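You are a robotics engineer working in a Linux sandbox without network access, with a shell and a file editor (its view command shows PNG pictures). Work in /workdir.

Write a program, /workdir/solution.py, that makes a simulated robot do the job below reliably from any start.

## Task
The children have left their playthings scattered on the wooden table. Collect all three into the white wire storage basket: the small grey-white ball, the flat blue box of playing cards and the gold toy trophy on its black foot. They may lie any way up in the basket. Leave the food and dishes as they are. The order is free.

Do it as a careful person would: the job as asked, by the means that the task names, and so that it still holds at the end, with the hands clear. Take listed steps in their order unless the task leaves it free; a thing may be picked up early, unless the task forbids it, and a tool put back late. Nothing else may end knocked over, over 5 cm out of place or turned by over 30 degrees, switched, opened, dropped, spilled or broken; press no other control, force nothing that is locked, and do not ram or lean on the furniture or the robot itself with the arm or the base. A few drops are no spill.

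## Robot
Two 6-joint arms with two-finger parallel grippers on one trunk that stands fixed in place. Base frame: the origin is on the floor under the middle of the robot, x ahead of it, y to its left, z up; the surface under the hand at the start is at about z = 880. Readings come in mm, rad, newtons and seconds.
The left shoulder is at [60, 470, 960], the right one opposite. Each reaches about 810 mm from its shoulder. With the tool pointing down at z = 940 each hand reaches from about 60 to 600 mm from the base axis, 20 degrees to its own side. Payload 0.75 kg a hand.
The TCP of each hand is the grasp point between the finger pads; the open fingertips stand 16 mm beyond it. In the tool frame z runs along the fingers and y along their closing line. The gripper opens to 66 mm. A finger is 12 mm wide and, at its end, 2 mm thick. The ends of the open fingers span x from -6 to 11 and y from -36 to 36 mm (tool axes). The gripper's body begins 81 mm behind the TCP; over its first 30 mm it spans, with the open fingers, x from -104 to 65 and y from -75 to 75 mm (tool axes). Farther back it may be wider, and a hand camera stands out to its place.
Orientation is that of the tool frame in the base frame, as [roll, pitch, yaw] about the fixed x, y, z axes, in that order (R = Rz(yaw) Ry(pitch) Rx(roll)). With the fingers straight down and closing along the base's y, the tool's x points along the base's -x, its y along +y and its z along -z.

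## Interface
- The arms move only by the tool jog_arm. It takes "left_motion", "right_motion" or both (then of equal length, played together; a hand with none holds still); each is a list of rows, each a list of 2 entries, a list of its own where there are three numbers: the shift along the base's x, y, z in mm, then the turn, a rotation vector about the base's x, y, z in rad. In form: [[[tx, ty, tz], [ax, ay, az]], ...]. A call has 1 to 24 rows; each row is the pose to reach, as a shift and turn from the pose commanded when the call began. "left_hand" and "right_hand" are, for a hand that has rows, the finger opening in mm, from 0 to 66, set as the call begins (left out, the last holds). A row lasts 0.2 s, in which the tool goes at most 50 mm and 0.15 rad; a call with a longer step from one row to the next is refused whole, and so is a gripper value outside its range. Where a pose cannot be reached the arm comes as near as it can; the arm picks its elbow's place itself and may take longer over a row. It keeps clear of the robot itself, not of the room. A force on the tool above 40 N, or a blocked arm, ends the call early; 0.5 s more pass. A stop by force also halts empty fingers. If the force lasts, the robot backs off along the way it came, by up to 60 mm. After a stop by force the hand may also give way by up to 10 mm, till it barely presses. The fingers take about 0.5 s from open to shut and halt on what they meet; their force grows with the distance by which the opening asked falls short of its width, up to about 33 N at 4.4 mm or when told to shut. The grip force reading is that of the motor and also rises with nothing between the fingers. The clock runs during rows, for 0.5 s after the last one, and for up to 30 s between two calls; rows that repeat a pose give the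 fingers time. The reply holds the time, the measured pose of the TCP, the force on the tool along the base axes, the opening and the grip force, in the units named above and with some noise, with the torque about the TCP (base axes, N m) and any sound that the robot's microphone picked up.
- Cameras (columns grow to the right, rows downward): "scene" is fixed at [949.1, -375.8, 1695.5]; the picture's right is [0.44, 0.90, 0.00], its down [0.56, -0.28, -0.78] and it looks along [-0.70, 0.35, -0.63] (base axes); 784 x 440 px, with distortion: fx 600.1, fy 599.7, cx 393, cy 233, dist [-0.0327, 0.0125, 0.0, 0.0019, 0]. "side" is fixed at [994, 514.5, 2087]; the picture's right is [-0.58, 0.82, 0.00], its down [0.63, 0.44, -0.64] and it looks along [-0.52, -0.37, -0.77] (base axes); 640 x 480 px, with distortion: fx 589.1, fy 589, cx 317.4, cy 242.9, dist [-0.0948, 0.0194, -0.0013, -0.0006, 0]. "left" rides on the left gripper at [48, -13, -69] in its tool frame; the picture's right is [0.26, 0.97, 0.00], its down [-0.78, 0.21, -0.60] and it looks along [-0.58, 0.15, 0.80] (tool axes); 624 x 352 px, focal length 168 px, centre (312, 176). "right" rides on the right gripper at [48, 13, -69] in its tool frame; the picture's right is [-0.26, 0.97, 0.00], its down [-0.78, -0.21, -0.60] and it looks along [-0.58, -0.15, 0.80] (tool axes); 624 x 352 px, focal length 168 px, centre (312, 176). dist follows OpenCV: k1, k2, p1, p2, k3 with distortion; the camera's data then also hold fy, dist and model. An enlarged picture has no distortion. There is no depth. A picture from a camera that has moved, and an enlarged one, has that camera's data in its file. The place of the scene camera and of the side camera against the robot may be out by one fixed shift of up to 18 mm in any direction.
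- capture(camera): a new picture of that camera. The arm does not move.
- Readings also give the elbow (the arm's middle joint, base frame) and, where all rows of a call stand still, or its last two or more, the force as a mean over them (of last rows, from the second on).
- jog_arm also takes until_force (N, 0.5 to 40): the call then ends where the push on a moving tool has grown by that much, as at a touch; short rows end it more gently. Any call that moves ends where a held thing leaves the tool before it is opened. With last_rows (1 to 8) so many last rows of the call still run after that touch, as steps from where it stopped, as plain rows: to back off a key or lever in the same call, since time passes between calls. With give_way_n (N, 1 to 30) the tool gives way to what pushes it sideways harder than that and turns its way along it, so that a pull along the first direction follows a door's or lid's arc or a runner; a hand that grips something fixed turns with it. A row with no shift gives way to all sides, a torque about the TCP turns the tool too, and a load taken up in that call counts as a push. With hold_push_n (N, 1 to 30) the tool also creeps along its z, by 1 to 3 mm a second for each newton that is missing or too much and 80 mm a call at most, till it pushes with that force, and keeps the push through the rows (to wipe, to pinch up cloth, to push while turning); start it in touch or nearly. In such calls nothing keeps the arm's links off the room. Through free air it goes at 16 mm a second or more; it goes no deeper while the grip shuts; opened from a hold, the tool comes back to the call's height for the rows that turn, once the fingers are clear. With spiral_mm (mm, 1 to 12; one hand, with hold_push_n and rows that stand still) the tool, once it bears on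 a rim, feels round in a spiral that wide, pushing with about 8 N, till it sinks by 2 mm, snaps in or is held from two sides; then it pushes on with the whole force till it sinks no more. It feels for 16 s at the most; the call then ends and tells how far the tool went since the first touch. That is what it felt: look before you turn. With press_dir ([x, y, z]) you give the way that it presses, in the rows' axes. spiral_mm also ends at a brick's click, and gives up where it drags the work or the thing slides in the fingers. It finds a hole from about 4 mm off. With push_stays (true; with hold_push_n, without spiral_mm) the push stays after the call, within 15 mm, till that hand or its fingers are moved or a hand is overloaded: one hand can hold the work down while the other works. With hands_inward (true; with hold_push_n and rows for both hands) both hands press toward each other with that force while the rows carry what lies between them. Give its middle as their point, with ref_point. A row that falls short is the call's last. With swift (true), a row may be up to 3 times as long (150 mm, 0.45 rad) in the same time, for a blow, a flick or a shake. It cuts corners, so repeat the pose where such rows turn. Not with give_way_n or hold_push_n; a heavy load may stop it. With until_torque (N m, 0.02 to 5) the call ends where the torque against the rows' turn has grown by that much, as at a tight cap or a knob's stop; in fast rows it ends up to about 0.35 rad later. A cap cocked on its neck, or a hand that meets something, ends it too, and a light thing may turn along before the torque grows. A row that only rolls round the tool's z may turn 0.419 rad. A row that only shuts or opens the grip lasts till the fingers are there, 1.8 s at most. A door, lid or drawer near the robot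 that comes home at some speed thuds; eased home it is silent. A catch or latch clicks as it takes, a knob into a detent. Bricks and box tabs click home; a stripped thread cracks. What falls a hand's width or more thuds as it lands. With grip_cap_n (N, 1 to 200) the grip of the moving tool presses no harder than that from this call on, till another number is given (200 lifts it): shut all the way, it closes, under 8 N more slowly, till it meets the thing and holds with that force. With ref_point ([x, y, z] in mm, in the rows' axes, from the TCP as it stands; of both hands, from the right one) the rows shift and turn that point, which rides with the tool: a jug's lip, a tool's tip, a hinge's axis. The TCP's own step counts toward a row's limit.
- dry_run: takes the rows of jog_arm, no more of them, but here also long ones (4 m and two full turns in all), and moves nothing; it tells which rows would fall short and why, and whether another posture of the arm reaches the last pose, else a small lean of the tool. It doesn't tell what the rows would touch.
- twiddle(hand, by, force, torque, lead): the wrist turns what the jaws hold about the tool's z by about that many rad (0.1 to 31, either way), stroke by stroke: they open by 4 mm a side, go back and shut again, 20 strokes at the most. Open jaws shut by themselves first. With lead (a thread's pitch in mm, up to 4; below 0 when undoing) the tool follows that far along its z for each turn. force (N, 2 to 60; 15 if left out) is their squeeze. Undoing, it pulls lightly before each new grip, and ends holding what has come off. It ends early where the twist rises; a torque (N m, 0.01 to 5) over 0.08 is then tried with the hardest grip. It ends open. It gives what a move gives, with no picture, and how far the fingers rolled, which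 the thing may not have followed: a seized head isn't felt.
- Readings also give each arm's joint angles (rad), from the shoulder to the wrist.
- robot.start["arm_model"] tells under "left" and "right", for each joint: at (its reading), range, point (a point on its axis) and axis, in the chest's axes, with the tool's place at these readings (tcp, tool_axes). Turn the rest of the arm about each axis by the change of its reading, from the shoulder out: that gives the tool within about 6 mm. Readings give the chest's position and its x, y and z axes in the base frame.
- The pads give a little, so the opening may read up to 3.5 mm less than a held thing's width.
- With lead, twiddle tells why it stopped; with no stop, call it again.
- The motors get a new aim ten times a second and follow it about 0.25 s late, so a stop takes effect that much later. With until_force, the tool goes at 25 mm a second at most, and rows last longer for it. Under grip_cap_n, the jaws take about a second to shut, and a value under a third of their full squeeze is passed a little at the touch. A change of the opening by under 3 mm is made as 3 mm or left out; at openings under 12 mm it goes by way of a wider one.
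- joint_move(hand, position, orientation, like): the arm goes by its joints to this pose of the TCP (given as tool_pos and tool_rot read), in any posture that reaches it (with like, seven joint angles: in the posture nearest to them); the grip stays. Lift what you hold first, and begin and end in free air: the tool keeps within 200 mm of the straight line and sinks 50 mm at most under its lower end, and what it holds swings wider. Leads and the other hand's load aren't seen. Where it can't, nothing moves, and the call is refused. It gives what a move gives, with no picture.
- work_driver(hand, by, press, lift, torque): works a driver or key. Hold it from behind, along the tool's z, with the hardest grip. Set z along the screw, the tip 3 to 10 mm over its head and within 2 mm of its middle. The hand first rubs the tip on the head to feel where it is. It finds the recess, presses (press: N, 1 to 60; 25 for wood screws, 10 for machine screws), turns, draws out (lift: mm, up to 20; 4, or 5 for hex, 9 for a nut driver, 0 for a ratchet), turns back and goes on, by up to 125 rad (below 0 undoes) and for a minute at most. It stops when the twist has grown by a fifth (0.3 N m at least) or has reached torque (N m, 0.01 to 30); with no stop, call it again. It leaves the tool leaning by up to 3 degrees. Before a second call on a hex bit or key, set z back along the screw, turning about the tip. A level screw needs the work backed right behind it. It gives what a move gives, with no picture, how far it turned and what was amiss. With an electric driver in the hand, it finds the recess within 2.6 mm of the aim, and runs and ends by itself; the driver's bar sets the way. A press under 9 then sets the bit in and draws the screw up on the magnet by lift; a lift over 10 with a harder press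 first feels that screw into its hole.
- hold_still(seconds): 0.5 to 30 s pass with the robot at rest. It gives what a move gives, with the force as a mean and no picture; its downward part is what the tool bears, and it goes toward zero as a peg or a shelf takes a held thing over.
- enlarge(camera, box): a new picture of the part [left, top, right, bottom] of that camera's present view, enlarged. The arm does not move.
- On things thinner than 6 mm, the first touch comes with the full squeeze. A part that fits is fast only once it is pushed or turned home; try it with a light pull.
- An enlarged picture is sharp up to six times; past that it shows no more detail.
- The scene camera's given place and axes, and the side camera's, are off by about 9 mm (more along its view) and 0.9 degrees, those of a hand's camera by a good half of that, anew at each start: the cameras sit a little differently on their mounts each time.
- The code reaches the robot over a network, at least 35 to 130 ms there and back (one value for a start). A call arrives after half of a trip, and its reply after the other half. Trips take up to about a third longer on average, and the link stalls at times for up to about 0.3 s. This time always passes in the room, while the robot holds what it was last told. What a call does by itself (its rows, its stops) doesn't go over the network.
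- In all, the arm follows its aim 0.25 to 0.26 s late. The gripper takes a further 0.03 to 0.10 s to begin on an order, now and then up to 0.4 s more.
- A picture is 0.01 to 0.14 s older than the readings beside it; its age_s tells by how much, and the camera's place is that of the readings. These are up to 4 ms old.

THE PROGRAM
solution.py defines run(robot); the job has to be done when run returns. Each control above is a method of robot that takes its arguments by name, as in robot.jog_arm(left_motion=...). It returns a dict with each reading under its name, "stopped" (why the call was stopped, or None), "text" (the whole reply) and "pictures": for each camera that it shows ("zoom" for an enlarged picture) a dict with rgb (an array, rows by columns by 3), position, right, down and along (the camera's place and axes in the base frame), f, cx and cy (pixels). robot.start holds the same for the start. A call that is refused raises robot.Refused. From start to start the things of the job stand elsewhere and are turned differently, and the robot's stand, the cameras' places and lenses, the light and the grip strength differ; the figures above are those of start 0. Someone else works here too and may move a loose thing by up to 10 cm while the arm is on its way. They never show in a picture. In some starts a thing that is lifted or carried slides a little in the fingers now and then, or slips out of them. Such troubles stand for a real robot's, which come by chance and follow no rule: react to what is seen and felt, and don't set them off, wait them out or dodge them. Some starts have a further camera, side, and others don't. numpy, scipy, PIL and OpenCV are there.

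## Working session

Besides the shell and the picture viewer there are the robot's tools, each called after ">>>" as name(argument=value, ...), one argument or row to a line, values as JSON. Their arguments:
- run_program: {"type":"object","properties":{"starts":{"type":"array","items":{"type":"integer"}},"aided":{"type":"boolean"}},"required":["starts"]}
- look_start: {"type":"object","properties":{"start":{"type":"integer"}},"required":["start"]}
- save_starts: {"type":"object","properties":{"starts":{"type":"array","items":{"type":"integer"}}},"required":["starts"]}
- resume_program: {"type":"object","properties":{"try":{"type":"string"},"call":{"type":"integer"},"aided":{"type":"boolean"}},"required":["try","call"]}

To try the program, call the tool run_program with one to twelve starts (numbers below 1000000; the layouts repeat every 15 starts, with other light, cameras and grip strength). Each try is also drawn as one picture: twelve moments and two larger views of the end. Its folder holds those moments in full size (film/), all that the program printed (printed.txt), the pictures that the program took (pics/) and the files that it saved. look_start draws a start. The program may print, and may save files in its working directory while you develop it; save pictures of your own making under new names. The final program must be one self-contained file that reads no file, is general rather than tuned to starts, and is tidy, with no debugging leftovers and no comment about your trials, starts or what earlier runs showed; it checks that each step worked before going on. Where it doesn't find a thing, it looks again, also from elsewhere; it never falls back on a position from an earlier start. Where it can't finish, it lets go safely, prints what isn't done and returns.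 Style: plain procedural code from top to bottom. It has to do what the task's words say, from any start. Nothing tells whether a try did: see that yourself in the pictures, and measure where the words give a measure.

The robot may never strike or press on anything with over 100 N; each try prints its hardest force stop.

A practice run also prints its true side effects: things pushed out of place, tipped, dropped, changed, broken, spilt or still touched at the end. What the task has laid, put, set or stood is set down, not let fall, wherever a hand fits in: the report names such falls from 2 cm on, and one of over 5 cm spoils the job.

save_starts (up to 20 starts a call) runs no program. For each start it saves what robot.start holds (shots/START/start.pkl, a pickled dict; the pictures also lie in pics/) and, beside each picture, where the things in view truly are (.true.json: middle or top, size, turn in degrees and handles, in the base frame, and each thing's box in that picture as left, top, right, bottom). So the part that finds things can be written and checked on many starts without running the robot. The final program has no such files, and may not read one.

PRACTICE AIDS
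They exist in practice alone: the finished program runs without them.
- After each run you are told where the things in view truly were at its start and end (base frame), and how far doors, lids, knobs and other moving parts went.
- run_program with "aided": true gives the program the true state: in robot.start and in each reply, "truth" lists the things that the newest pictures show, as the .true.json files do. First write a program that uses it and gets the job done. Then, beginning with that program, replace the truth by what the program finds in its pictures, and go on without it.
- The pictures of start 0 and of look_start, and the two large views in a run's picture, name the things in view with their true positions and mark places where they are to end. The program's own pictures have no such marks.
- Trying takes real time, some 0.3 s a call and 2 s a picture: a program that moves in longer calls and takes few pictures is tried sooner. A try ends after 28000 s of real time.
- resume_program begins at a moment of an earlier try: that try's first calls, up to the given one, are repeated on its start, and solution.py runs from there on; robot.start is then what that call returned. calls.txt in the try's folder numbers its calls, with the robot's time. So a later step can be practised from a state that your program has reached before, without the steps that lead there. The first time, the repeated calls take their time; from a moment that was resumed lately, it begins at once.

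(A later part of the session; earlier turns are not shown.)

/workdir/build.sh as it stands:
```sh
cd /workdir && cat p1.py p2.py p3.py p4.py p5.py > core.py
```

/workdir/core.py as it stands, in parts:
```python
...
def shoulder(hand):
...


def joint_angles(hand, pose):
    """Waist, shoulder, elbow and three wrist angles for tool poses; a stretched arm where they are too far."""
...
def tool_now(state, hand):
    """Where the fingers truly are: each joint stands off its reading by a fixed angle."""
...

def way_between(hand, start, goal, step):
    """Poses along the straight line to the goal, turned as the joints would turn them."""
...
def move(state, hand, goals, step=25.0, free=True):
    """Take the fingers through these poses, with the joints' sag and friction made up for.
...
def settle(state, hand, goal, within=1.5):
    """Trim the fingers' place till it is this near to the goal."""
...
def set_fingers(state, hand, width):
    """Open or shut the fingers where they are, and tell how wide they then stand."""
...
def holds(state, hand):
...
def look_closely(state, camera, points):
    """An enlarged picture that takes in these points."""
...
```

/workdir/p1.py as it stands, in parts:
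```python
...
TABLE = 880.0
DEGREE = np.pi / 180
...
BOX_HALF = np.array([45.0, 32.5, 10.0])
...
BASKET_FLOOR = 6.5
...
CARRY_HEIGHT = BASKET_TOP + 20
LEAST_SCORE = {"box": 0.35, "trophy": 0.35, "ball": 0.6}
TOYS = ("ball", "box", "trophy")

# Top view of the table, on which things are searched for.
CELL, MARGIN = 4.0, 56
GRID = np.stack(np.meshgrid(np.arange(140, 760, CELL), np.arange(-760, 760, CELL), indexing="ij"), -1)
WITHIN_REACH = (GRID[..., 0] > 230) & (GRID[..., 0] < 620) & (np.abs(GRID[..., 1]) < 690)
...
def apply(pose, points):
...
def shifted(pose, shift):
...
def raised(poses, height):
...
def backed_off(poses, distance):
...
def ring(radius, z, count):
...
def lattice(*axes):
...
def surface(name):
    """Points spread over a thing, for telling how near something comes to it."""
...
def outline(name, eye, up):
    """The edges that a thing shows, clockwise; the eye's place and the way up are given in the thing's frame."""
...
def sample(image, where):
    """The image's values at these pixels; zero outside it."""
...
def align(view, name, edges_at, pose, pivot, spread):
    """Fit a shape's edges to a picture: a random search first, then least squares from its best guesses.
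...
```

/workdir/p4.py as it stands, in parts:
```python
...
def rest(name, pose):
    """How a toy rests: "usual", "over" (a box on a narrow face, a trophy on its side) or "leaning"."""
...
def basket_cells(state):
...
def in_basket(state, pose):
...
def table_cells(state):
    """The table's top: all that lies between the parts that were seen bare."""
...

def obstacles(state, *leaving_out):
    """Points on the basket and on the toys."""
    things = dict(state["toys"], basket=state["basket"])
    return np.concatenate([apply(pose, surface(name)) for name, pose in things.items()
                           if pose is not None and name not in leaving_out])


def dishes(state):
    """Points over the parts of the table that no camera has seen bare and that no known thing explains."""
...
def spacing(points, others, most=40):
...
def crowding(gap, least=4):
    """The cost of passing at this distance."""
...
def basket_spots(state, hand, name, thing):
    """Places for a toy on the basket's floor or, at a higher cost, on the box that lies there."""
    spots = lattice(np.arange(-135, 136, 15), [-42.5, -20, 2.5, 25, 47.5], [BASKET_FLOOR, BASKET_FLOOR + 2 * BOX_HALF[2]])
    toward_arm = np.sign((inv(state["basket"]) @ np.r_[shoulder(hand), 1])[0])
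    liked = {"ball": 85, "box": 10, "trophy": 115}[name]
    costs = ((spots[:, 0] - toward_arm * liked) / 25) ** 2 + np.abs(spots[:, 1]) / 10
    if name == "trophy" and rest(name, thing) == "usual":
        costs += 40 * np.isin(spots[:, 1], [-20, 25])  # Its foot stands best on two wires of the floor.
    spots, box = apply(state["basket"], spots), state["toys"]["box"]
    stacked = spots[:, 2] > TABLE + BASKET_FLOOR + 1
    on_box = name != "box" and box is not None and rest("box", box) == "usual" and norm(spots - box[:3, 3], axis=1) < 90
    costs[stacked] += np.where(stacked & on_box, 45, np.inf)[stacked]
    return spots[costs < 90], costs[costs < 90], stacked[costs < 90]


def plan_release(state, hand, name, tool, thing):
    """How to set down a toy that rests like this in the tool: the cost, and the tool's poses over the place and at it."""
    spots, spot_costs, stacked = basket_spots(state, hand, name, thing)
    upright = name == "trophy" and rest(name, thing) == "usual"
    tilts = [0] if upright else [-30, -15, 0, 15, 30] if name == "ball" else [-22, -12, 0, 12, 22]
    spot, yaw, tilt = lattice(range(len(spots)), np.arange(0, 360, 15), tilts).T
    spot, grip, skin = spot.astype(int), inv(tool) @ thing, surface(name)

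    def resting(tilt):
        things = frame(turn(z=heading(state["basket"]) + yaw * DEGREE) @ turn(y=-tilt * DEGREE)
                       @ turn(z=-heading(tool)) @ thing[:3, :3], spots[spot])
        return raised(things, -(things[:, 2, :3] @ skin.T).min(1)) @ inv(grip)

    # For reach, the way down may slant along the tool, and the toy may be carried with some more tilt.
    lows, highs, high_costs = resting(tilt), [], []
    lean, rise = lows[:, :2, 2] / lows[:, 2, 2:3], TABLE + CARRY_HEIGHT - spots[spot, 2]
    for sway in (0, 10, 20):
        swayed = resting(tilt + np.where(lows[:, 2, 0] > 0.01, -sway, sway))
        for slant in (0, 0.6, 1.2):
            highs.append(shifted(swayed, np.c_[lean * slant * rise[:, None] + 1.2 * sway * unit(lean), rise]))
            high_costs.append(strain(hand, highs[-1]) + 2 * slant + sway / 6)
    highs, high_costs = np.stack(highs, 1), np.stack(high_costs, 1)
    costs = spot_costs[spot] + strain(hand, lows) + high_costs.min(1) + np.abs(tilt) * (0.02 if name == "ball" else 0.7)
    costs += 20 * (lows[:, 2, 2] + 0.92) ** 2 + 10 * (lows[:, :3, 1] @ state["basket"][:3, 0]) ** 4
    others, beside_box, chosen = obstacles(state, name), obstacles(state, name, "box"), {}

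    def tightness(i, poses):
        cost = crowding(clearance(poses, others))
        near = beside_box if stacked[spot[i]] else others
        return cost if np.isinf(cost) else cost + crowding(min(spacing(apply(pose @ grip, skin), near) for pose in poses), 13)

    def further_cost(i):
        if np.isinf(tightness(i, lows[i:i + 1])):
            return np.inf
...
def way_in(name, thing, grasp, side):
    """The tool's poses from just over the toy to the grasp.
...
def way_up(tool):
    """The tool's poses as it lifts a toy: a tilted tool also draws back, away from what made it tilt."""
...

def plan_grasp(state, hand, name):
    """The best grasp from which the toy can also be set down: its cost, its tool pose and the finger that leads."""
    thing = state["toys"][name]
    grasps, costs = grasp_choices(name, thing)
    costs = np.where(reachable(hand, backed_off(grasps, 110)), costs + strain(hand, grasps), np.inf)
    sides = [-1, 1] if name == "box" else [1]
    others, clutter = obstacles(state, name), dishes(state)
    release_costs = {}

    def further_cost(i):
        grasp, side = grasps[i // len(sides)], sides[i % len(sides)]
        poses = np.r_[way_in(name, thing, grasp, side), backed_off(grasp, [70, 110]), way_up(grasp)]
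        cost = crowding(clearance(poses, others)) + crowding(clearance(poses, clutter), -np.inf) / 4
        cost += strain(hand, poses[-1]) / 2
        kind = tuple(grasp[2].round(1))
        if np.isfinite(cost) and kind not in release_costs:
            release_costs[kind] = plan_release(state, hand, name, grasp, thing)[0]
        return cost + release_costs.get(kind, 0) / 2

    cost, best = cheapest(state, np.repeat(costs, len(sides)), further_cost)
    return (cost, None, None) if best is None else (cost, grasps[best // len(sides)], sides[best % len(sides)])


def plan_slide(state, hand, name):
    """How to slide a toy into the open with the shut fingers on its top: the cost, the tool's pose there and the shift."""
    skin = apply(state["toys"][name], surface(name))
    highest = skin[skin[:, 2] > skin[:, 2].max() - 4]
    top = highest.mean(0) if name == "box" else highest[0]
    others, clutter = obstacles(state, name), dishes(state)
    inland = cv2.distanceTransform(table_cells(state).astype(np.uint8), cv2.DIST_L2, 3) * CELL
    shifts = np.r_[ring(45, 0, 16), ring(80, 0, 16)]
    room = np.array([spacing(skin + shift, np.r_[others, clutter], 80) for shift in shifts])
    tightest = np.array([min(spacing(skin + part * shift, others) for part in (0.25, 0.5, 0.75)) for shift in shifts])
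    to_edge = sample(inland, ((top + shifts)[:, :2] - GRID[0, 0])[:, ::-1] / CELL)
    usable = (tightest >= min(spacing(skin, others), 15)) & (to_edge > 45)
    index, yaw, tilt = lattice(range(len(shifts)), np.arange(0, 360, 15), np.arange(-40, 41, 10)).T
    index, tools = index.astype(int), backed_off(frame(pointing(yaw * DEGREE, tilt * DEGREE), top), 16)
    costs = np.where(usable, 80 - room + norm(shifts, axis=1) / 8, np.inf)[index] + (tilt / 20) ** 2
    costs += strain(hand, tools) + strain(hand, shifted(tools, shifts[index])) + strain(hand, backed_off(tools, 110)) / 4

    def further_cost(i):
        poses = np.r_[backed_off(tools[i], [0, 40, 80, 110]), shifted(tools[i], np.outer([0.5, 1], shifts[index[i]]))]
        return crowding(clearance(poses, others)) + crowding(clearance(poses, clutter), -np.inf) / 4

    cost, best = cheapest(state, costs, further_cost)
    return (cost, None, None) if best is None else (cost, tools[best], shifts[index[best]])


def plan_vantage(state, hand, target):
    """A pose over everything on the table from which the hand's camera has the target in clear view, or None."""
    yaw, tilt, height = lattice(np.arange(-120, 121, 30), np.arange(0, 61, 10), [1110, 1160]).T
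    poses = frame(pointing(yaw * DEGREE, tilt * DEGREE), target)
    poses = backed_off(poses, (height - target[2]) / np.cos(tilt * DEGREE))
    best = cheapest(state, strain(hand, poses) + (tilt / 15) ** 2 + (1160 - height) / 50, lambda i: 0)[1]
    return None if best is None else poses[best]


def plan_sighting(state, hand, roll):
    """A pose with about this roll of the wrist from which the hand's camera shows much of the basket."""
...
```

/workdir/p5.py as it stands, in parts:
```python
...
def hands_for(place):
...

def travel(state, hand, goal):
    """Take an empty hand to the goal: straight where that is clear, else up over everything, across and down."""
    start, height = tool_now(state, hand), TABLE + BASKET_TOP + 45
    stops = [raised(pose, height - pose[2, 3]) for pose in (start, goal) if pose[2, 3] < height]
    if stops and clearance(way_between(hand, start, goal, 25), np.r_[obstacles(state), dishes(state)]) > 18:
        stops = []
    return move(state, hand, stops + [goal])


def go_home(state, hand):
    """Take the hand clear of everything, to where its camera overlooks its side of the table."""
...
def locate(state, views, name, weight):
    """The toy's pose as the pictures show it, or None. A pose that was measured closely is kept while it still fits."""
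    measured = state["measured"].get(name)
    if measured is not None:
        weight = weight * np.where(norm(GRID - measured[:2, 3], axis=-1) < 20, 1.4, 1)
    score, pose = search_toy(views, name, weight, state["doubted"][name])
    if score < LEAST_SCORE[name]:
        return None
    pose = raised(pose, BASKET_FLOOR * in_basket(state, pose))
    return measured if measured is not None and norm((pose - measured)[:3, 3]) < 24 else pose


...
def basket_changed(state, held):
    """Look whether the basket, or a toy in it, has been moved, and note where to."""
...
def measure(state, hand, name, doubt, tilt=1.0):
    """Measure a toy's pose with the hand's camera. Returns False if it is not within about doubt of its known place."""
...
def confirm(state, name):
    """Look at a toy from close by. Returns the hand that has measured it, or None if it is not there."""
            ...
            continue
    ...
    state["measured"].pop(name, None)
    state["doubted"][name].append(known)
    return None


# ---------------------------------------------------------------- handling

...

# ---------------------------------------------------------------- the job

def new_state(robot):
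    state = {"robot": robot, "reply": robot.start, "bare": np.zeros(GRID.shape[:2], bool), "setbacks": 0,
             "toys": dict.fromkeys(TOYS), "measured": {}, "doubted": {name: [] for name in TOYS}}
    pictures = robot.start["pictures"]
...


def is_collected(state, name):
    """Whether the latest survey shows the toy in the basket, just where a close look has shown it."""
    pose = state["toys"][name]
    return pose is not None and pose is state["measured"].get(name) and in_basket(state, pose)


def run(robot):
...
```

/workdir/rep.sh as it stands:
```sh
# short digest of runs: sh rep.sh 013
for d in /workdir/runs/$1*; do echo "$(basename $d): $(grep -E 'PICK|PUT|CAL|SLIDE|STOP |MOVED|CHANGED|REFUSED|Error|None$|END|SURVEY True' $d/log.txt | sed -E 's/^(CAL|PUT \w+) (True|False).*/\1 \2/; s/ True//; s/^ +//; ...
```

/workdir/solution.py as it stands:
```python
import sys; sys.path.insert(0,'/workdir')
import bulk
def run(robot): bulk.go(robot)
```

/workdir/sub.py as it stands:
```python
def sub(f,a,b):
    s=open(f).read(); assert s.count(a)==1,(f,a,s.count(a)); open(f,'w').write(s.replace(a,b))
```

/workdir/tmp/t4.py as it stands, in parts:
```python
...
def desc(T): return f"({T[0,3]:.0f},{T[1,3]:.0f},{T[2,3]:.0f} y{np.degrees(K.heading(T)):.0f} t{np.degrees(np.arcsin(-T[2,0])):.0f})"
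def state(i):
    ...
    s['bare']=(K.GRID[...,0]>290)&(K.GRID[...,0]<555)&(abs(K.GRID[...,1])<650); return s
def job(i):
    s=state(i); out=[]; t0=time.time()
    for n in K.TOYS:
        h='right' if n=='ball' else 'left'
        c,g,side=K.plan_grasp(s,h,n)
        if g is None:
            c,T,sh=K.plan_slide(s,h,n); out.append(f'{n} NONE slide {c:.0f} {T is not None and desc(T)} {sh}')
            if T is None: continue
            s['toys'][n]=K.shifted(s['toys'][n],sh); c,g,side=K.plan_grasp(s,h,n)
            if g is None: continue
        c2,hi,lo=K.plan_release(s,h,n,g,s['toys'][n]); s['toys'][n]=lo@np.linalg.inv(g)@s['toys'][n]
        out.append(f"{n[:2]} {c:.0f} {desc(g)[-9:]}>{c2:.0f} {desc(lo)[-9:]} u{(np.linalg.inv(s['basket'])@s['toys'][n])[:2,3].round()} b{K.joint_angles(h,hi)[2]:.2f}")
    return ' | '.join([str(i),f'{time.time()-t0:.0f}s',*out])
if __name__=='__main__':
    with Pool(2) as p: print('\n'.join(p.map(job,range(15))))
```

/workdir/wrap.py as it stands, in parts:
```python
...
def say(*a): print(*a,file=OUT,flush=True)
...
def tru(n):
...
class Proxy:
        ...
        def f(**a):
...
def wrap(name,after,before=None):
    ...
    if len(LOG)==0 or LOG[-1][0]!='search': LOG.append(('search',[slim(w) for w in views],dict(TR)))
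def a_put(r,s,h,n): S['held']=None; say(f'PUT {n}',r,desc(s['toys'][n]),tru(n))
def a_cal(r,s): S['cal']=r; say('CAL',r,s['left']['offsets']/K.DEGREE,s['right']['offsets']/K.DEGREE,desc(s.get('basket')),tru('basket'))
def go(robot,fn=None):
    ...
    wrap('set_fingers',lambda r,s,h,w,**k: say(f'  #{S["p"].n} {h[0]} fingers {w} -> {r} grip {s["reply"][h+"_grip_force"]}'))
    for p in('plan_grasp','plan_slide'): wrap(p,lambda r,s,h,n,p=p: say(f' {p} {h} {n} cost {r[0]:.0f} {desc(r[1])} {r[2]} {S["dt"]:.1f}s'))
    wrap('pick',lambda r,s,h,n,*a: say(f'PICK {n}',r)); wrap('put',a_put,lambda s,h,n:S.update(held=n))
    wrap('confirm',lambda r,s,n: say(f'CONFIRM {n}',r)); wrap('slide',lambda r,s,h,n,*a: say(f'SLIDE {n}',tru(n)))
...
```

```bash
cd /workdir && cp old/p1.py p1.py && python3 - <<'E'
from sub import sub
sub('p1.py','''LEAST_SCORE = {"box": 0.35, "trophy": 0.35, "ball": 0.6}
TOYS = ("ball", "box", "trophy")
''','''TOYS = ("ball", "box", "trophy")
LEAST_SCORE = {"ball": 0.6, "box": 0.35, "trophy": 0.35}
# How wide the fingers stand in a sound grip of a toy that rests as usual, and of one that has fallen over.
GRIP_WIDTHS = {"ball": [(25, 60)], "box": [(60, 65), (15, 24)], "trophy": [(50, 62), (10, 32)]}
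''')
sub('p4.py','''def obstacles(''','''def inland(state, places):
    """How far these places lie from the table's edge."""
    distance = cv2.distanceTransform(table_cells(state).astype(np.uint8), cv2.DIST_L2, 3) * CELL
    return sample(distance, (places[:, :2] - GRID[0, 0])[:, ::-1] / CELL)


def obstacles(''')
sub('p4.py','''    spots = lattice(np.arange(-135, 136, 15), [-42.5, -20, 2.5, 25, 47.5], [BASKET_FLOOR, BASKET_FLOOR + 2 * BOX_HALF[2]])
    toward_arm = np.sign((inv(state["basket"]) @ np.r_[shoulder(hand), 1])[0])
    liked = {"ball": 85, "box": 10, "trophy": 115}[name]
    costs = ((spots[:, 0] - toward_arm * liked) / 25) ** 2 + np.abs(spots[:, 1]) / 10
    if name == "trophy" and rest(name, thing) == "usual":
        costs += 40 * np.isin(spots[:, 1], [-20, 25])  # Its foot stands best on two wires of the floor.
    spots, box = apply(state["basket"], spots), state["toys"]["box"]
    stacked = spots[:, 2] > TABLE + BASKET_FLOOR + 1
    on_box = name != "box" and box is not None and rest("box", box) == "usual" and norm(spots - box[:3, 3], axis=1) < 90
    costs[stacked] += np.where(stacked & on_box, 45, np.inf)[stacked]
    return spots[costs < 90], costs[costs < 90], stacked[costs < 90]


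def plan_release(state, hand, name, tool, thing):
    """How to set down a toy that rests like this in the tool: the cost, and the tool's poses over the place and at it."""
    spots, spot_costs, stacked = basket_spots(state, hand, name, thing)
    upright = name == "trophy" and rest(name, thing) == "usual"
''','''    spots = lattice(np.arange(-140, 141, 10), [-42.5, -20, 2.5, 25, 47.5], [BASKET_FLOOR, BASKET_FLOOR + 2 * BOX_HALF[2]])
    toward_arm = np.sign((inv(state["basket"]) @ np.r_[shoulder(hand), 1])[0])
    liked, leeway = {"ball": (90, 20), "box": (10, 15), "trophy": (115, 25)}[name]
    costs = np.abs(spots[:, 0] - toward_arm * liked) * 2.5 / leeway + np.abs(spots[:, 1]) / 10
    if name == "trophy" and rest(name, thing) == "usual":
        costs += 40 * np.isin(spots[:, 1], [-20, 25])  # Its foot stands best on two wires of the floor.
    stacked, spots, box = spots[:, 2] > BASKET_FLOOR, apply(state["basket"], spots), state["toys"]["box"]
    on_box = np.zeros(len(spots), bool)
    if name != "box" and box is not None and rest("box", box) == "usual":
        on_box = (np.abs(apply(inv(box), spots)[:, :2]) < BOX_HALF[:2] + 35).all(1)
        costs += stacked * (35 + norm(spots - box[:3, 3], axis=1) / 2)
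    return spots[on_box | ~stacked], costs[on_box | ~stacked]


def table_spots(state, hand, name, thing):
    """Places for a toy on the table, well away from its edge and from everything on it."""
    spots = np.insert(GRID[::6, ::6][WITHIN_REACH[::6, ::6]], 2, TABLE, 1)
    others = np.r_[obstacles(state, name), dishes(state)]
    room = norm(spots[:, None, :2] - others[:, :2], axis=-1).min(1)
    costs = np.maximum(160 - room, 0) / 3 + np.maximum(90 - inland(state, spots), 0) + norm(spots - shoulder(hand), axis=1) / 40
    best = np.argsort(costs)[:40]
    return spots[best], costs[best] - costs.min()


def plan_release(state, hand, name, grip, thing, spots_for):
    """How to set down a toy that sits like this in the tool and rested like that on the table.

    Returns the cost, and the tool's poses over the place and at it.
    """
    spots, spot_costs = spots_for(state, hand, name, thing)
    upright = name == "trophy" and rest(name, thing) == "usual"
''')
sub('p4.py','''    spot, grip, skin = spot.astype(int), inv(tool) @ thing, surface(name)
''','''    spot, tool, skin = spot.astype(int), thing @ inv(grip), surface(name)
''')
sub('p4.py','''    others, beside_box, chosen = obstacles(state, name), obstacles(state, name, "box"), {}
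''','''    others, chosen = obstacles(state, name), {}
''')
sub('p4.py','''        near = beside_box if stacked[spot[i]] else others
        return cost if np.isinf(cost) else cost + crowding(min(spacing(apply(pose @ grip, skin), near) for pose in poses), 13)
''','''        higher = others[others[:, 2] > spots[spot[i], 2] + 8]
        return cost if np.isinf(cost) else cost + crowding(min(spacing(apply(pose @ grip, skin), higher) for pose in poses), 10)
''')
sub('p4.py','''def plan_grasp(state, hand, name):''','''def plan_grasp(state, hand, name, spots_for, *leaving_out):''')
sub('p4.py','''    others, clutter = obstacles(state, name), dishes(state)
    release_costs = {}''','''    others, clutter = obstacles(state, name, *leaving_out), dishes(state)
    release_costs = {}''')
sub('p4.py','''plan_release(state, hand, name, grasp, thing)[0]''','''plan_release(state, hand, name, inv(grasp) @ thing, thing, spots_for)[0]''')
sub('p4.py','''    inland = cv2.distanceTransform(table_cells(state).astype(np.uint8), cv2.DIST_L2, 3) * CELL
    shifts = np.r_[ring(45, 0, 16), ring(80, 0, 16)]
''','''    shifts = np.concatenate([ring(distance, 0, 16) for distance in (45, 80, 120)])
''')
sub('p4.py','''    to_edge = sample(inland, ((top + shifts)[:, :2] - GRID[0, 0])[:, ::-1] / CELL)
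    usable = (tightest >= min(spacing(skin, others), 15)) & (to_edge > 45)
''','''    usable = (tightest >= min(spacing(skin, others), 15)) & (inland(state, top + shifts) > 45)
''')
s=open('tmp/t4.py').read()
a=s.index('def job'); b=s.index("if __name__")
s=s[:a]+'''def job(i):
    s=state(i); out=[]; t0=time.time(); inv=np.linalg.inv
    for n in K.TOYS:
        h='right' if n=='ball' else 'left'
        c,g,side=K.plan_grasp(s,h,n,K.basket_spots)
        if n=='box' and K.plan_grasp(s,h,n,K.basket_spots,'trophy')[0]<c-20:
            T=s['toys']['trophy']; c1,g,_=K.plan_grasp(s,h,'trophy',K.table_spots); c2,hi,lo=K.plan_release(s,h,'trophy',inv(g)@T,T,K.table_spots)
            s['toys']['trophy']=lo@inv(g)@T; out.append(f'({c:.0f}) ASIDE {c1:.0f} {desc(lo)}'); c,g,side=K.plan_grasp(s,h,n,K.basket_spots)
        if g is None:
            c,T,sh=K.plan_slide(s,h,n); out.append(f'{n} NONE slide {c:.0f} {T is not None and desc(T)} {sh}')
            if T is None: continue
            s['toys'][n]=K.shifted(s['toys'][n],sh); c,g,side=K.plan_grasp(s,h,n,K.basket_spots)
            if g is None: continue
        c2,hi,lo=K.plan_release(s,h,n,inv(g)@s['toys'][n],s['toys'][n],K.basket_spots); s['toys'][n]=lo@inv(g)@s['toys'][n]
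        out.append(f"{n[:2]} {c:.0f} {desc(g)[-9:]}>{c2:.0f} {desc(lo)[-9:]} u{(inv(s['basket'])@s['toys'][n])[:3,3].round()} b{K.joint_angles(h,hi)[2]:.2f}")
    return ' | '.join([str(i),f'{time.time()-t0:.0f}s',*out])
'''+s[b:]
open('tmp/t4.py','w').write(s)
E
sh build.sh; OMP_NUM_THREADS=1 python3 tmp/t4.py
```

```text
0 | 8s | ba 4  y30 t-0)>8  y66 t-0) u[-90.   2.  39.] b0.66 | bo 3 y-96 t20)>1 y-84 t20) u[10.  2. 16.] b0.79 | tr 9 y-15 t20)>16 y-84 t20) u[100.   2.  82.] b0.75
1 | 9s | ba 3 -90 t-10)>1 8 y90 t5) u[90.  2. 38.] b0.84 | (inf) ASIDE 1 (404,536,1012 y75 t10) | bo 7 y-29 t30)>11 y-90 t30) u[-20.   2.  16.] b0.68 | tr 14 105 t-20)>22 105 t-20) u[-110.    3.   82.] b0.59
2 | 9s | ba 5  y30 t10)>9  y75 t10) u[70.  2. 39.] b0.83 | bo 7 -154 t20)>4 y-90 t20) u[-20.   2.  16.] b0.85 | tr 5  y-0 t10)>9 y-60 t10) u[-110.    3.   82.] b0.74
3 | 5s | ba 1  y-0 t-0)>1  y87 t-0) u[90.  3. 39.] b0.75 | bo 4 y-67 t20)>6 y-78 t20) u[-20.   2.  16.] b0.75 | tr 6 y-15 t10)>10 y-48 t10) u[-110.    3.   82.] b0.78
4 | 4s | ba 1  y15 t-0)>3  y84 t-0) u[-90.   2.  39.] b0.82 | bo 2 y-18 t20)>3 y-81 t20) u[10.  2. 16.] b0.86 | tr 6 y-15 t10)>6 y-66 t10) u[100.   2.  82.] b0.83
5 | 6s | ba 1  y45 t-0)>3  y75 t-0) u[90.  2. 39.] b0.75 | bo 5 y-51 t30)>5 y-90 t30) u[-10.   2.  16.] b0.66 | tr 5 y-30 t10)>10 y-60 t10) u[-100.    3.   82.] b0.71
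6 | 13s | ba 3  y15 t-0)>5  y60 t-0) u[90.  3. 39.] b0.78 | bo 10 y-90 t30)>11 y-90 t30) u[-20.   2.  16.] b0.65 | tr 16 120 t-20)>21 105 t-20) u[-110.    2.   82.] b0.75
7 | 8s | ba 1  y15 t-0)>3  y75 t-0) u[90.  2. 39.] b0.75 | bo 14 -152 t-0)>21 y-75 t12) u[-50.   2.  26.] b0.77 | tr 26 y-30 t40)>43 y-45 t40) u[-0. 48. 82.] b0.81
8 | 10s | ba 5  y30 t20)>7  y99 t20) u[-60.   3.  39.] b0.77 | (inf) ASIDE 4 (404,536,1012 y69 t20) | bo 10 y-87 t20)>5 y-81 t20) u[30.  2. 16.] b0.99 | tr 3  y15 t-0)>6  y-66 t0) u[120.   2.  82.] b0.74
9 | 7s | ba 6  y30 t20)>10  y84 t20) u[60.  3. 39.] b0.68 | bo 4  y34 t10)>6 y-81 t10) u[-30.   2.  16.] b0.93 | tr 8 150 t-20)>6 y99 t-20) u[-120.    3.   82.] b0.82
10 | 5s | ba 0  y-0 t-0)>1  y74 t-0) u[-90.   2.  39.] b0.78 | bo 4 y-77 t20)>5 y-91 t20) u[10.  2. 16.] b0.75 | tr 14 120 t-30)>17 y89 t-30) u[110.   3.  82.] b0.95
11 | 6s | ba 3  y30 t-0)>5  y75 t-0) u[90.  2. 39.] b0.77 | bo 3 y-16 t30)>3 y-90 t30) u[-10.   3.  17.] b0.91 | tr 7 y-15 t10)>7 y-60 t10) u[-100.    2.   82.] b0.81
12 | 10s | ba 5  y30 t10)>9  y75 t10) u[70.  3. 39.] b0.80 | bo 7 y-73 t30)>7 y-90 t30) u[-20.   3.  16.] b0.66 | tr 6 y-30 t10)>12 y-60 t10) u[-110.    2.   82.] b0.72
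13 | 10s | ba 7  y30 t30)>10  y75 t15) u[60.  3. 38.] b0.75 | bo 4  y31 t20)>6 y-90 t20) u[-30.   2.  16.] b0.71 | tr 14 120 t-30)>16 y90 t-30) u[-120.    3.   82.] b0.87
14 | 8s | ba 3  y15 t10)>6  y65 t10) u[70.  2. 39.] b0.75 | bo 5  y14 t-0)>7 y-85 t-0) u[-30.   2.  16.] b0.70 | tr 10  y-0 t30)>16  y35 t30) u[-120.    2.   82.] b0.67
```

```bash
cd /workdir && python3 - <<'E'
from sub import sub
sub('p4.py','''    liked, leeway = {"ball": (90, 20), "box": (10, 15), "trophy": (115, 25)}[name]
    costs = np.abs(spots[:, 0] - toward_arm * liked) * 2.5 / leeway + np.abs(spots[:, 1]) / 10
''','''    liked, leeway = {"ball": (90, 12), "box": (10, 8), "trophy": (115, 15)}[name]
    costs = np.minimum(np.abs((spots[:, 0] - toward_arm * liked) / leeway) ** 1.7, 40) + np.abs(spots[:, 1]) / 10
''')
sub('p5.py','''    measured = state["measured"].get(name)
    if measured is not None:
''','''    measured = state["measured"].get(name)
    weight = weight * np.where(basket_cells(state) & (name in state["delivered"]), 1.4, 1)
    if measured is not None:
''')
s=open('p5.py').read()
a=s.index('# ---------------------------------------------------------------- handling'); b=s.index('# ---------------------------------------------------------------- the job')
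s=s[:a]+'''def has_slid(state, hand, name):
    """Look whether the held toy has turned or slid between the pads, and note how it now sits."""
    if name == "ball":
        return False
    tool, grip = tool_now(state, hand), state[hand]["grip"]
    view = look_closely(state, hand, apply(tool @ grip, surface(name) * 1.3))
    view["pose"] = state[hand]["camera"]
    spread = np.array([2 * DEGREE, 12 * DEGREE, 2 * DEGREE, 4, 1.5, 4])
    fitted, share, seen = align(view, name, lambda eye: outline(name, eye, state["toys"][name][2, :3]), grip, np.zeros(3), spread)
    if share < 0.6 or seen < 0.3 or norm(apply(fitted, surface(name)) - apply(grip, surface(name)), axis=1).max() < 12:
        return False
    state[hand]["grip"] = fitted
    return True


# ---------------------------------------------------------------- handling

def short_of(state, hand, goal):
    """How far over the goal the fingers have stayed."""
    return tool_now(state, hand)[2, 3] - goal[2, 3]


def pick(state, hand, name, grasp, side):
    """Close in on the toy, measuring it again on the way, and grip it. Returns False, with the hand clear, if that fails."""
    hold = inv(state["toys"][name]) @ grasp
    narrowest, widest = GRIP_WIDTHS[name][rest(name, state["toys"][name]) != "usual"]
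    if not travel(state, hand, backed_off(grasp, 110)) or not measure(state, hand, name, 5):
        return False
    for _ in range(3):
        hover = way_in(name, state["toys"][name], state["toys"][name] @ hold, side)[0]
        if not move(state, hand, [raised(hover, 15), hover], 15) or not measure(state, hand, name, 4):
            break
        thing = state["toys"][name]
        way = way_in(name, thing, thing @ hold, side)
        if norm((way[0] - tool_now(state, hand))[:3, 3]) > 6:
            continue
        del state["measured"][name]
        if settle(state, hand, way[0]) and move(state, hand, way[1:], 4, free=False) and short_of(state, hand, way[-1]) < 7:
            if narrowest < set_fingers(state, hand, 0) < widest:
                state["toys"][name] = shifted(thing, (way[-1] - thing @ hold)[:3, 3])
                state[hand]["grip"] = inv(tool_now(state, hand)) @ state["toys"][name]
                return True
            set_fingers(state, hand, 66)
        move(state, hand, [raised(tool_now(state, hand), 25)], 8)
        break
    move(state, hand, [backed_off(grasp, 110)], 15)
    return False


def carry(state, hand, goals, step=18.0):
    return holds(state, hand) and move(state, hand, goals, step) and holds(state, hand)


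def bring_down(state, hand, name, way):
    """Carry the toy to the top of this way and nearly to its end. Returns False where anything is not as planned."""
    for stop in (way[0], way[way[:, 2, 3] > way[-1, 2, 3] + 35][-1]):
        if not carry(state, hand, [stop], 15) or short_of(state, hand, stop) > 12:
            return False
        if any([has_slid(state, hand, name), basket_changed(state, name)]):
            return False
    return True


def set_down(state, hand, name, low):
    """Lower the held toy step by step till it rests, let it go and lift the fingers off it."""
    for pose in way_between(hand, tool_now(state, hand), low, 14):
        if not move(state, hand, [pose], 5, free=False) or short_of(state, hand, pose) > 7:
            break
    set_fingers(state, hand, 66)
    state["toys"][name] = tool_now(state, hand) @ state[hand]["grip"]
    if in_basket(state, state["toys"][name]):
        state["delivered"].add(name)
    move(state, hand, [raised(tool_now(state, hand), 22)], 6)


def put(state, hand, name, spots_for):
    """Carry the toy that has just been gripped to one of these spots. Returns False if it has not got there.

    Where there is no way to them, the toy goes to a free place on the table, or back to where it was.
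    """
    thing, rise = state["toys"][name], way_up(tool_now(state, hand))
    lifted = carry(state, hand, rise[:1], 6) and carry(state, hand, rise[1:])
    for aim in [spots_for] * 4 + [table_spots] * 3:
        if not lifted or not holds(state, hand):
            break
        _, high, low = plan_release(state, hand, name, state[hand]["grip"], thing, aim)
        if high is None:
            continue
        way = np.r_[[high], way_between(hand, high, low, 10)]
        if bring_down(state, hand, name, way):
            set_down(state, hand, name, low)
            move(state, hand, [way[len(way) // 2]], 15)
            measure(state, hand, name, 6, 4)
            move(state, hand, [high], 18)
            return aim is spots_for
        if short_of(state, hand, high) < -15:
            move(state, hand, [high], 15)
        state["setbacks"] += 1
    back = thing @ inv(state[hand]["grip"])
    if holds(state, hand):
        carry(state, hand, way_up(back)[rise[:, 2, 3] < tool_now(state, hand)[2, 3] + 40][::-1])
    if holds(state, hand):
        set_down(state, hand, name, back)
    set_fingers(state, hand, 66)
    return False


def slide(state, hand, name, tool, shift):
    """Press the shut fingers lightly on the toy and draw it into the open."""
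    touch = inv(state["toys"][name]) @ tool
    if not travel(state, hand, backed_off(tool, 110)):
        return
    if move(state, hand, [backed_off(tool, 40)], 15) and measure(state, hand, name, 5):
        tool = shifted(tool, (state["measured"].pop(name) @ touch - tool)[:3, 3])
        set_fingers(state, hand, 0)
        if move(state, hand, [raised(tool, 12)], 8):
            move(state, hand, [raised(tool, -6), shifted(raised(tool, -6), shift)], 5, free=False)
        move(state, hand, [backed_off(tool_now(state, hand), 40)], 8)
        set_fingers(state, hand, 66)
    move(state, hand, [backed_off(tool_now(state, hand), 70)], 15)


def collect(state, name):
    """One attempt at a toy that lies outside the basket. Returns False after a setback.

    Another toy that is in the way is set aside instead. Where no hand can take the toy, it is slid to where one can.
    """
    neighbours = [other for other, pose in state["toys"].items() if other != name and pose is not None
                  and not in_basket(state, pose) and norm((pose - state["toys"][name])[:2, 3]) < 200]
    for hand in hands_for(state["toys"][name][:3, 3]):
        go_home(state, other_hand(hand))
        cost, grasp, side = plan_grasp(state, hand, name, basket_spots)
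        for other in neighbours:
            if plan_grasp(state, hand, name, basket_spots, other)[0] < cost - 20 and confirm(state, other) == hand:
                _, aside, finger = plan_grasp(state, hand, other, table_spots)
                if aside is not None:
                    return pick(state, hand, other, aside, finger) and put(state, hand, other, table_spots)
        if grasp is not None:
            return pick(state, hand, name, grasp, side) and put(state, hand, name, basket_spots)
    for hand in hands_for(state["toys"][name][:3, 3]):
        _, tool, shift = plan_slide(state, hand, name)
        if tool is not None:
            go_home(state, other_hand(hand))
            slide(state, hand, name, tool, shift)
            break
    return False


'''+s[b:]
open('p5.py','w').write(s)
sub('p5.py','''def travel(''','''def other_hand(hand):
    return "left" if hand == "right" else "right"


def travel(''')
sub('p5.py','''"measured": {}, "doubted"''','''"measured": {}, "delivered": set(), "doubted"''')
sub('p5.py','''    """Whether the latest survey shows the toy in the basket, just where a close look has shown it."""
    pose = state["toys"][name]
    return pose is not None and pose is state["measured"].get(name) and in_basket(state, pose)
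''','''    """Whether the latest survey shows the toy in the basket, where it was set down or where a close look has shown it."""
    pose = state["toys"][name]
    return pose is not None and in_basket(state, pose) and (name in state["delivered"] or pose is state["measured"].get(name))
''')
sub('p5.py','''    return None


def has_slid''' if 0 else '''    state["doubted"][name].append(known)
    return None

''','''    state["doubted"][name].append(known)
    return None

''')
sub('wrap.py',"def a_put(r,s,h,n): S['held']=None; say(f'PUT {n}',r,","def a_put(r,s,h,n,f): S['held']=None; say(f'PUT {n}',r,f.__name__[:5],")
sub('wrap.py',"lambda s,h,n:S.update(held=n))","lambda s,h,n,f:S.update(held=n))\n    wrap('has_slid',lambda r,s,h,n: r and say(f'SLID {n}',desc(K.tool_now(s,h)@s[h]['grip']),tru(n)))")
sub('wrap.py',"wrap(p,lambda r,s,h,n,p=p: say(f' {p} {h} {n} cost","wrap(p,lambda r,s,h,n,*a,p=p: say(f' {p} {h} {n} {a[1:]} cost")
sub('rep.sh',"PICK|PUT|CAL|SLIDE|","PICK|PUT|CAL|SLID|")
sub('rep.sh',r"s/^(CAL|PUT \w+) (True|False).*/\1 \2/",r"s/^(CAL|PUT \w+) (True|False)( table)?.*/\1 \2\3/")
open('solution.py','w').write("import sys; sys.path.insert(0,'/workdir')\nimport wrap\ndef run(robot): wrap.go(robot)\n")
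E
sh build.sh; grep -n -B4 -A2 "def has_slid" p5.py;  OMP_NUM_THREADS=1 python3 tmp/t4.py
```

```text
155-    state["doubted"][name].append(known)
156-    return None
157-
158-
159:def has_slid(state, hand, name):
160-    """Look whether the held toy has turned or slid between the pads, and note how it now sits."""
161-    if name == "ball":
0 | 7s | ba 4  y30 t-0)>8  y66 t-0) u[-90.   2.  39.] b0.66 | bo 3 y-96 t20)>1 y-84 t20) u[10.  2. 16.] b0.79 | tr 9 y-15 t20)>15 y-84 t20) u[100.   2.  82.] b0.75
1 | 7s | ba 3 -90 t-10)>1 8 y90 t5) u[90.  2. 38.] b0.84 | (inf) ASIDE 1 (404,536,1012 y75 t10) | bo 7 y-29 t30)>11 y-90 t30) u[-20.   2.  16.] b0.68 | tr 13 105 t-20)>22 105 t-20) u[-110.    3.   82.] b0.59
2 | 8s | ba 5  y30 t10)>9  y75 t10) u[70.  2. 39.] b0.83 | bo 7 -154 t20)>4 y-90 t20) u[-20.   2.  16.] b0.85 | tr 5  y-0 t10)>9 y-60 t10) u[-110.    3.   82.] b0.74
3 | 5s | ba 1  y-0 t-0)>1  y87 t-0) u[90.  3. 39.] b0.75 | bo 4 y-67 t20)>6 y-78 t20) u[-20.   2.  16.] b0.75 | tr 5 y-15 t10)>10 y-48 t10) u[-110.    3.   82.] b0.78
4 | 4s | ba 1  y15 t-0)>3  y84 t-0) u[-90.   2.  39.] b0.82 | bo 2 y-18 t20)>3 y-81 t20) u[10.  2. 16.] b0.86 | tr 6 y-15 t10)>6 y-66 t10) u[100.   2.  82.] b0.83
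5 | 5s | ba 1  y45 t-0)>3  y75 t-0) u[90.  2. 39.] b0.75 | bo 5 y-51 t30)>5 y-90 t30) u[-10.   2.  16.] b0.66 | tr 5 y-30 t10)>9 y-60 t10) u[-100.    3.   82.] b0.71
6 | 11s | ba 3  y15 t-0)>5  y60 t-0) u[90.  3. 39.] b0.78 | bo 10 y-90 t30)>11 y-90 t30) u[-20.   2.  16.] b0.65 | tr 16 120 t-20)>21 105 t-20) u[-110.    2.   82.] b0.75
7 | 8s | ba 1  y15 t-0)>3  y75 t-0) u[90.  2. 39.] b0.75 | bo 15 -152 t-0)>23 y-90 t22) u[-10.   2.  33.] b0.80 | tr 10 y-30 t20)>18 y-45 t20) u[-100.    2.   82.] b0.90
8 | 9s | ba 5  y30 t20)>8 8 y84 t5) u[-80.   2.  38.] b0.68 | (inf) ASIDE 4 (404,536,1012 y69 t20) | bo 8 y-87 t20)>3 y-81 t20) u[20.  3. 16.] b0.71 | tr 2  y15 t-0)>4  y-66 t0) u[120.   2.  82.] b0.74
9 | 6s | ba 6  y30 t20)>11 8 y69 t5) u[80.  2. 38.] b0.81 | bo 2  y34 t10)>2 y-81 t10) u[-10.   2.  16.] b0.71 | tr 8 150 t-20)>5 y99 t-20) u[-120.    3.   82.] b0.82
10 | 5s | ba 0  y-0 t-0)>1  y74 t-0) u[-90.   2.  39.] b0.78 | bo 4 y-77 t20)>5 y-91 t20) u[10.  2. 16.] b0.75 | tr 14 120 t-30)>17 y89 t-30) u[110.   3.  82.] b0.95
11 | 5s | ba 3  y30 t-0)>5  y75 t-0) u[90.  2. 39.] b0.77 | bo 3 y-16 t30)>3 y-90 t30) u[-10.   3.  17.] b0.91 | tr 7 y-15 t10)>6 y-60 t10) u[-100.    2.   82.] b0.81
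12 | 9s | ba 5  y30 t10)>9  y75 t10) u[70.  3. 39.] b0.80 | bo 7 y-73 t30)>6 y-90 t30) u[-20.   3.  16.] b0.66 | tr 6 y-30 t10)>11 y-60 t10) u[-110.    2.   82.] b0.72
13 | 9s | ba 7 -60 t-20)>9  y75 t10) u[70.  2. 39.] b0.83 | bo 3  y31 t20)>4 y-90 t20) u[-20.   2.  16.] b0.85 | tr 13 120 t-30)>15 y90 t-30) u[-110.    3.   82.] b0.85
14 | 8s | ba 3  y15 t10)>6  y65 t10) u[70.  2. 39.] b0.75 | bo 5  y14 t-0)>8 y-85 t-0) u[-30.   2.  16.] b0.70 | tr 10  y-0 t30)>15  y35 t30) u[-120.    2.   82.] b0.67
```

>>> run_program(
  starts=[106,112,113,13],
  aided=true,
)

```text
start 106: the program ran to its end; ended at 268 s after 179 calls; force stops 0; side effects: none; picture: runs/016_start106/film.png
truly, at the start (base frame, mm): dryer ball middle [443.0, -366.0, 911.0], turned 83.0 degrees; freezer basket middle [405.0, -100.0, 965.0], turned -180.0 degrees; playing card box middle [376.0, 210.0, 890.0], turned 61.0 degrees; trophy middle [382.0, 306.0, 955.0], turned -84.0 degrees; mixing bowl middle [630.0, -400.0, 918.0], turned 90.0 degrees; used plate middle [640.0, 460.0, 891.0], turned 90.0 degrees; table sponge middle [600.0, 650.0, 896.0]; table spoon middle [640.0, 330.0, 882.0], turned 95.0 degrees; coffee cup middle [600.0, 240.0, 928.0], turned 90.0 degrees; kitchen scale tare button middle [604.0, -675.0, 899.0], slid to -0.0 (shut 0.0, open 2.0)
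truly, at the end (base frame, mm): dryer ball middle [411.0, -184.0, 917.0], turned -139.0 degrees; freezer basket middle [405.0, -99.0, 965.0], turned 180.0 degrees; playing card box middle [410.0, -81.0, 896.0], turned 0.0 degrees; trophy middle [417.0, 14.0, 964.0], turned -39.0 degrees; coffee cup middle [600.0, 240.0, 928.0], turned 90.0 degrees; mixing bowl middle [630.0, -400.0, 918.0], turned 90.0 degrees; milk jug middle [601.0, -223.0, 945.0], turned -90.0 degrees; table spoon middle [640.0, 330.0, 882.0], turned 95.0 degrees
truly, parts that move: kitchen scale tare button slides from 0 (shut) to 2 (open) mm: -0 at the start, -0 to -0 on the way, -0 at the end; spray bottle trigger turns from 0 (shut) to 20 (open) degrees: -0 at the start, -0 to -0 on the way, -0 at the end
All three toys are in the basket.

start 112: the program ran to its end; ended at 275 s after 180 calls; force stops 0; side effects: none; picture: runs/016_start112/film.png
truly, at the start (base frame, mm): dryer ball middle [358.0, -390.0, 911.0], turned 92.0 degrees; freezer basket middle [405.0, -50.0, 965.0], turned -180.0 degrees; playing card box middle [316.0, 242.0, 890.0], turned -62.0 degrees; trophy middle [440.0, 255.0, 955.0], turned 8.0 degrees; coffee cup middle [600.0, 290.0, 928.0], turned 90.0 degrees; table spoon middle [640.0, 380.0, 882.0], turned 95.0 degrees; mixing bowl middle [630.0, -350.0, 918.0], turned 90.0 degrees; used plate middle [640.0, 510.0, 891.0], turned 90.0 degrees
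truly, at the end (base frame, mm): dryer ball middle [407.0, -137.0, 917.0], turned 154.0 degrees; freezer basket middle [405.0, -50.0, 965.0], turned 180.0 degrees; playing card box middle [411.0, -46.0, 896.0], turned 0.0 degrees; trophy middle [407.0, 40.0, 961.0], turned 8.0 degrees; coffee cup middle [600.0, 290.0, 928.0], turned 90.0 degrees; mixing bowl middle [630.0, -350.0, 918.0], turned 90.0 degrees; table spoon middle [640.0, 380.0, 882.0], turned 95.0 degrees
truly, parts that move: kitchen scale tare button slides from 0 (shut) to 2 (open) mm: -0 at the start, -0 to -0 on the way, -0 at the end; spray bottle trigger turns from 0 (shut) to 20 (open) degrees: -0 at the start, -0 to -0 on the way, -0 at the end
/workdir/wrap.py:12: RuntimeWarning: invalid value encountered in arcsin
  def desc(T): return 'None' if T is None else f"({T[0,3]:.0f},{T[1,3]:.0f},{T[2,3]:.0f} y{np.degrees(K.heading(T)):.0f} t{np.degrees(np.arcsin(-T[2,0])):.0f} u{T[2,2]:.2f})"
All three toys are in the basket.

start 113: the program ran to its end; ended at 268 s after 188 calls; force stops 0; side effects: none; picture: runs/016_start113/film.png
truly, at the start (base frame, mm): dryer ball middle [494.0, -290.0, 911.0], turned -107.0 degrees; freezer basket middle [377.0, 16.0, 965.0], turned 9.0 degrees; playing card box middle [482.0, 338.0, 890.0], turned -177.0 degrees; trophy middle [510.0, 434.0, 955.0], turned 3.0 degrees; coffee cup middle [600.0, 340.0, 928.0], turned 90.0 degrees; table spoon middle [640.0, 430.0, 882.0], turned 95.0 degrees; used plate middle [640.0, 560.0, 891.0], turned 90.0 degrees; mixing bowl middle [630.0, -300.0, 918.0], turned 90.0 degrees
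truly, at the end (base frame, mm): dryer ball middle [385.0, -59.0, 917.0], turned -71.0 degrees; freezer basket middle [377.0, 16.0, 965.0], turned 9.0 degrees; playing card box middle [373.0, 37.0, 896.0], turned -171.0 degrees; trophy middle [357.0, 133.0, 961.0], turned -6.0 degrees; coffee cup middle [596.0, 342.0, 928.0], turned 94.0 degrees; red mug middle [598.0, 213.0, 926.0], turned -90.0 degrees; table spoon middle [640.0, 430.0, 882.0], turned 95.0 degrees; mixing bowl middle [639.0, -303.0, 918.0], turned 89.0 degrees
truly, parts that move: kitchen scale tare button slides from 0 (shut) to 2 (open) mm: -0 at the start, -0 to -0 on the way, -0 at the end; spray bottle trigger turns from 0 (shut) to 20 (open) degrees: -0 at the start, -0 to -0 on the way, -0 at the end
All three toys are in the basket.

start 13: the program ran to its end; ended at 235 s after 148 calls; force stops 0; side effects: none; picture: runs/016_start13/film.png
truly, at the start (base frame, mm): dryer ball middle [438.0, -217.0, 911.0], turned 42.0 degrees; freezer basket middle [405.0, 50.0, 965.0], turned -180.0 degrees; playing card box middle [367.0, 473.0, 890.0], turned 121.0 degrees; trophy middle [495.0, 314.0, 955.0], turned -172.0 degrees; coffee cup middle [600.0, 390.0, 928.0], turned 90.0 degrees; table spoon middle [640.0, 480.0, 882.0], turned 95.0 degrees; red mug middle [598.0, 263.0, 926.0], turned -90.0 degrees
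truly, at the end (base frame, mm): dryer ball middle [409.0, -19.0, 917.0], turned 121.0 degrees; freezer basket middle [405.0, 50.0, 965.0], turned 180.0 degrees; playing card box middle [407.0, 69.0, 896.0], turned -1.0 degrees; trophy middle [405.0, 161.0, 961.0], turned 154.0 degrees; coffee cup middle [600.0, 390.0, 928.0], turned 90.0 degrees; red mug middle [598.0, 263.0, 926.0], turned -90.0 degrees
truly, parts that move: kitchen scale tare button slides from 0 (shut) to 2 (open) mm: -0 at the start, -0 to -0 on the way, -0 at the end
All three toys are in the basket.
```

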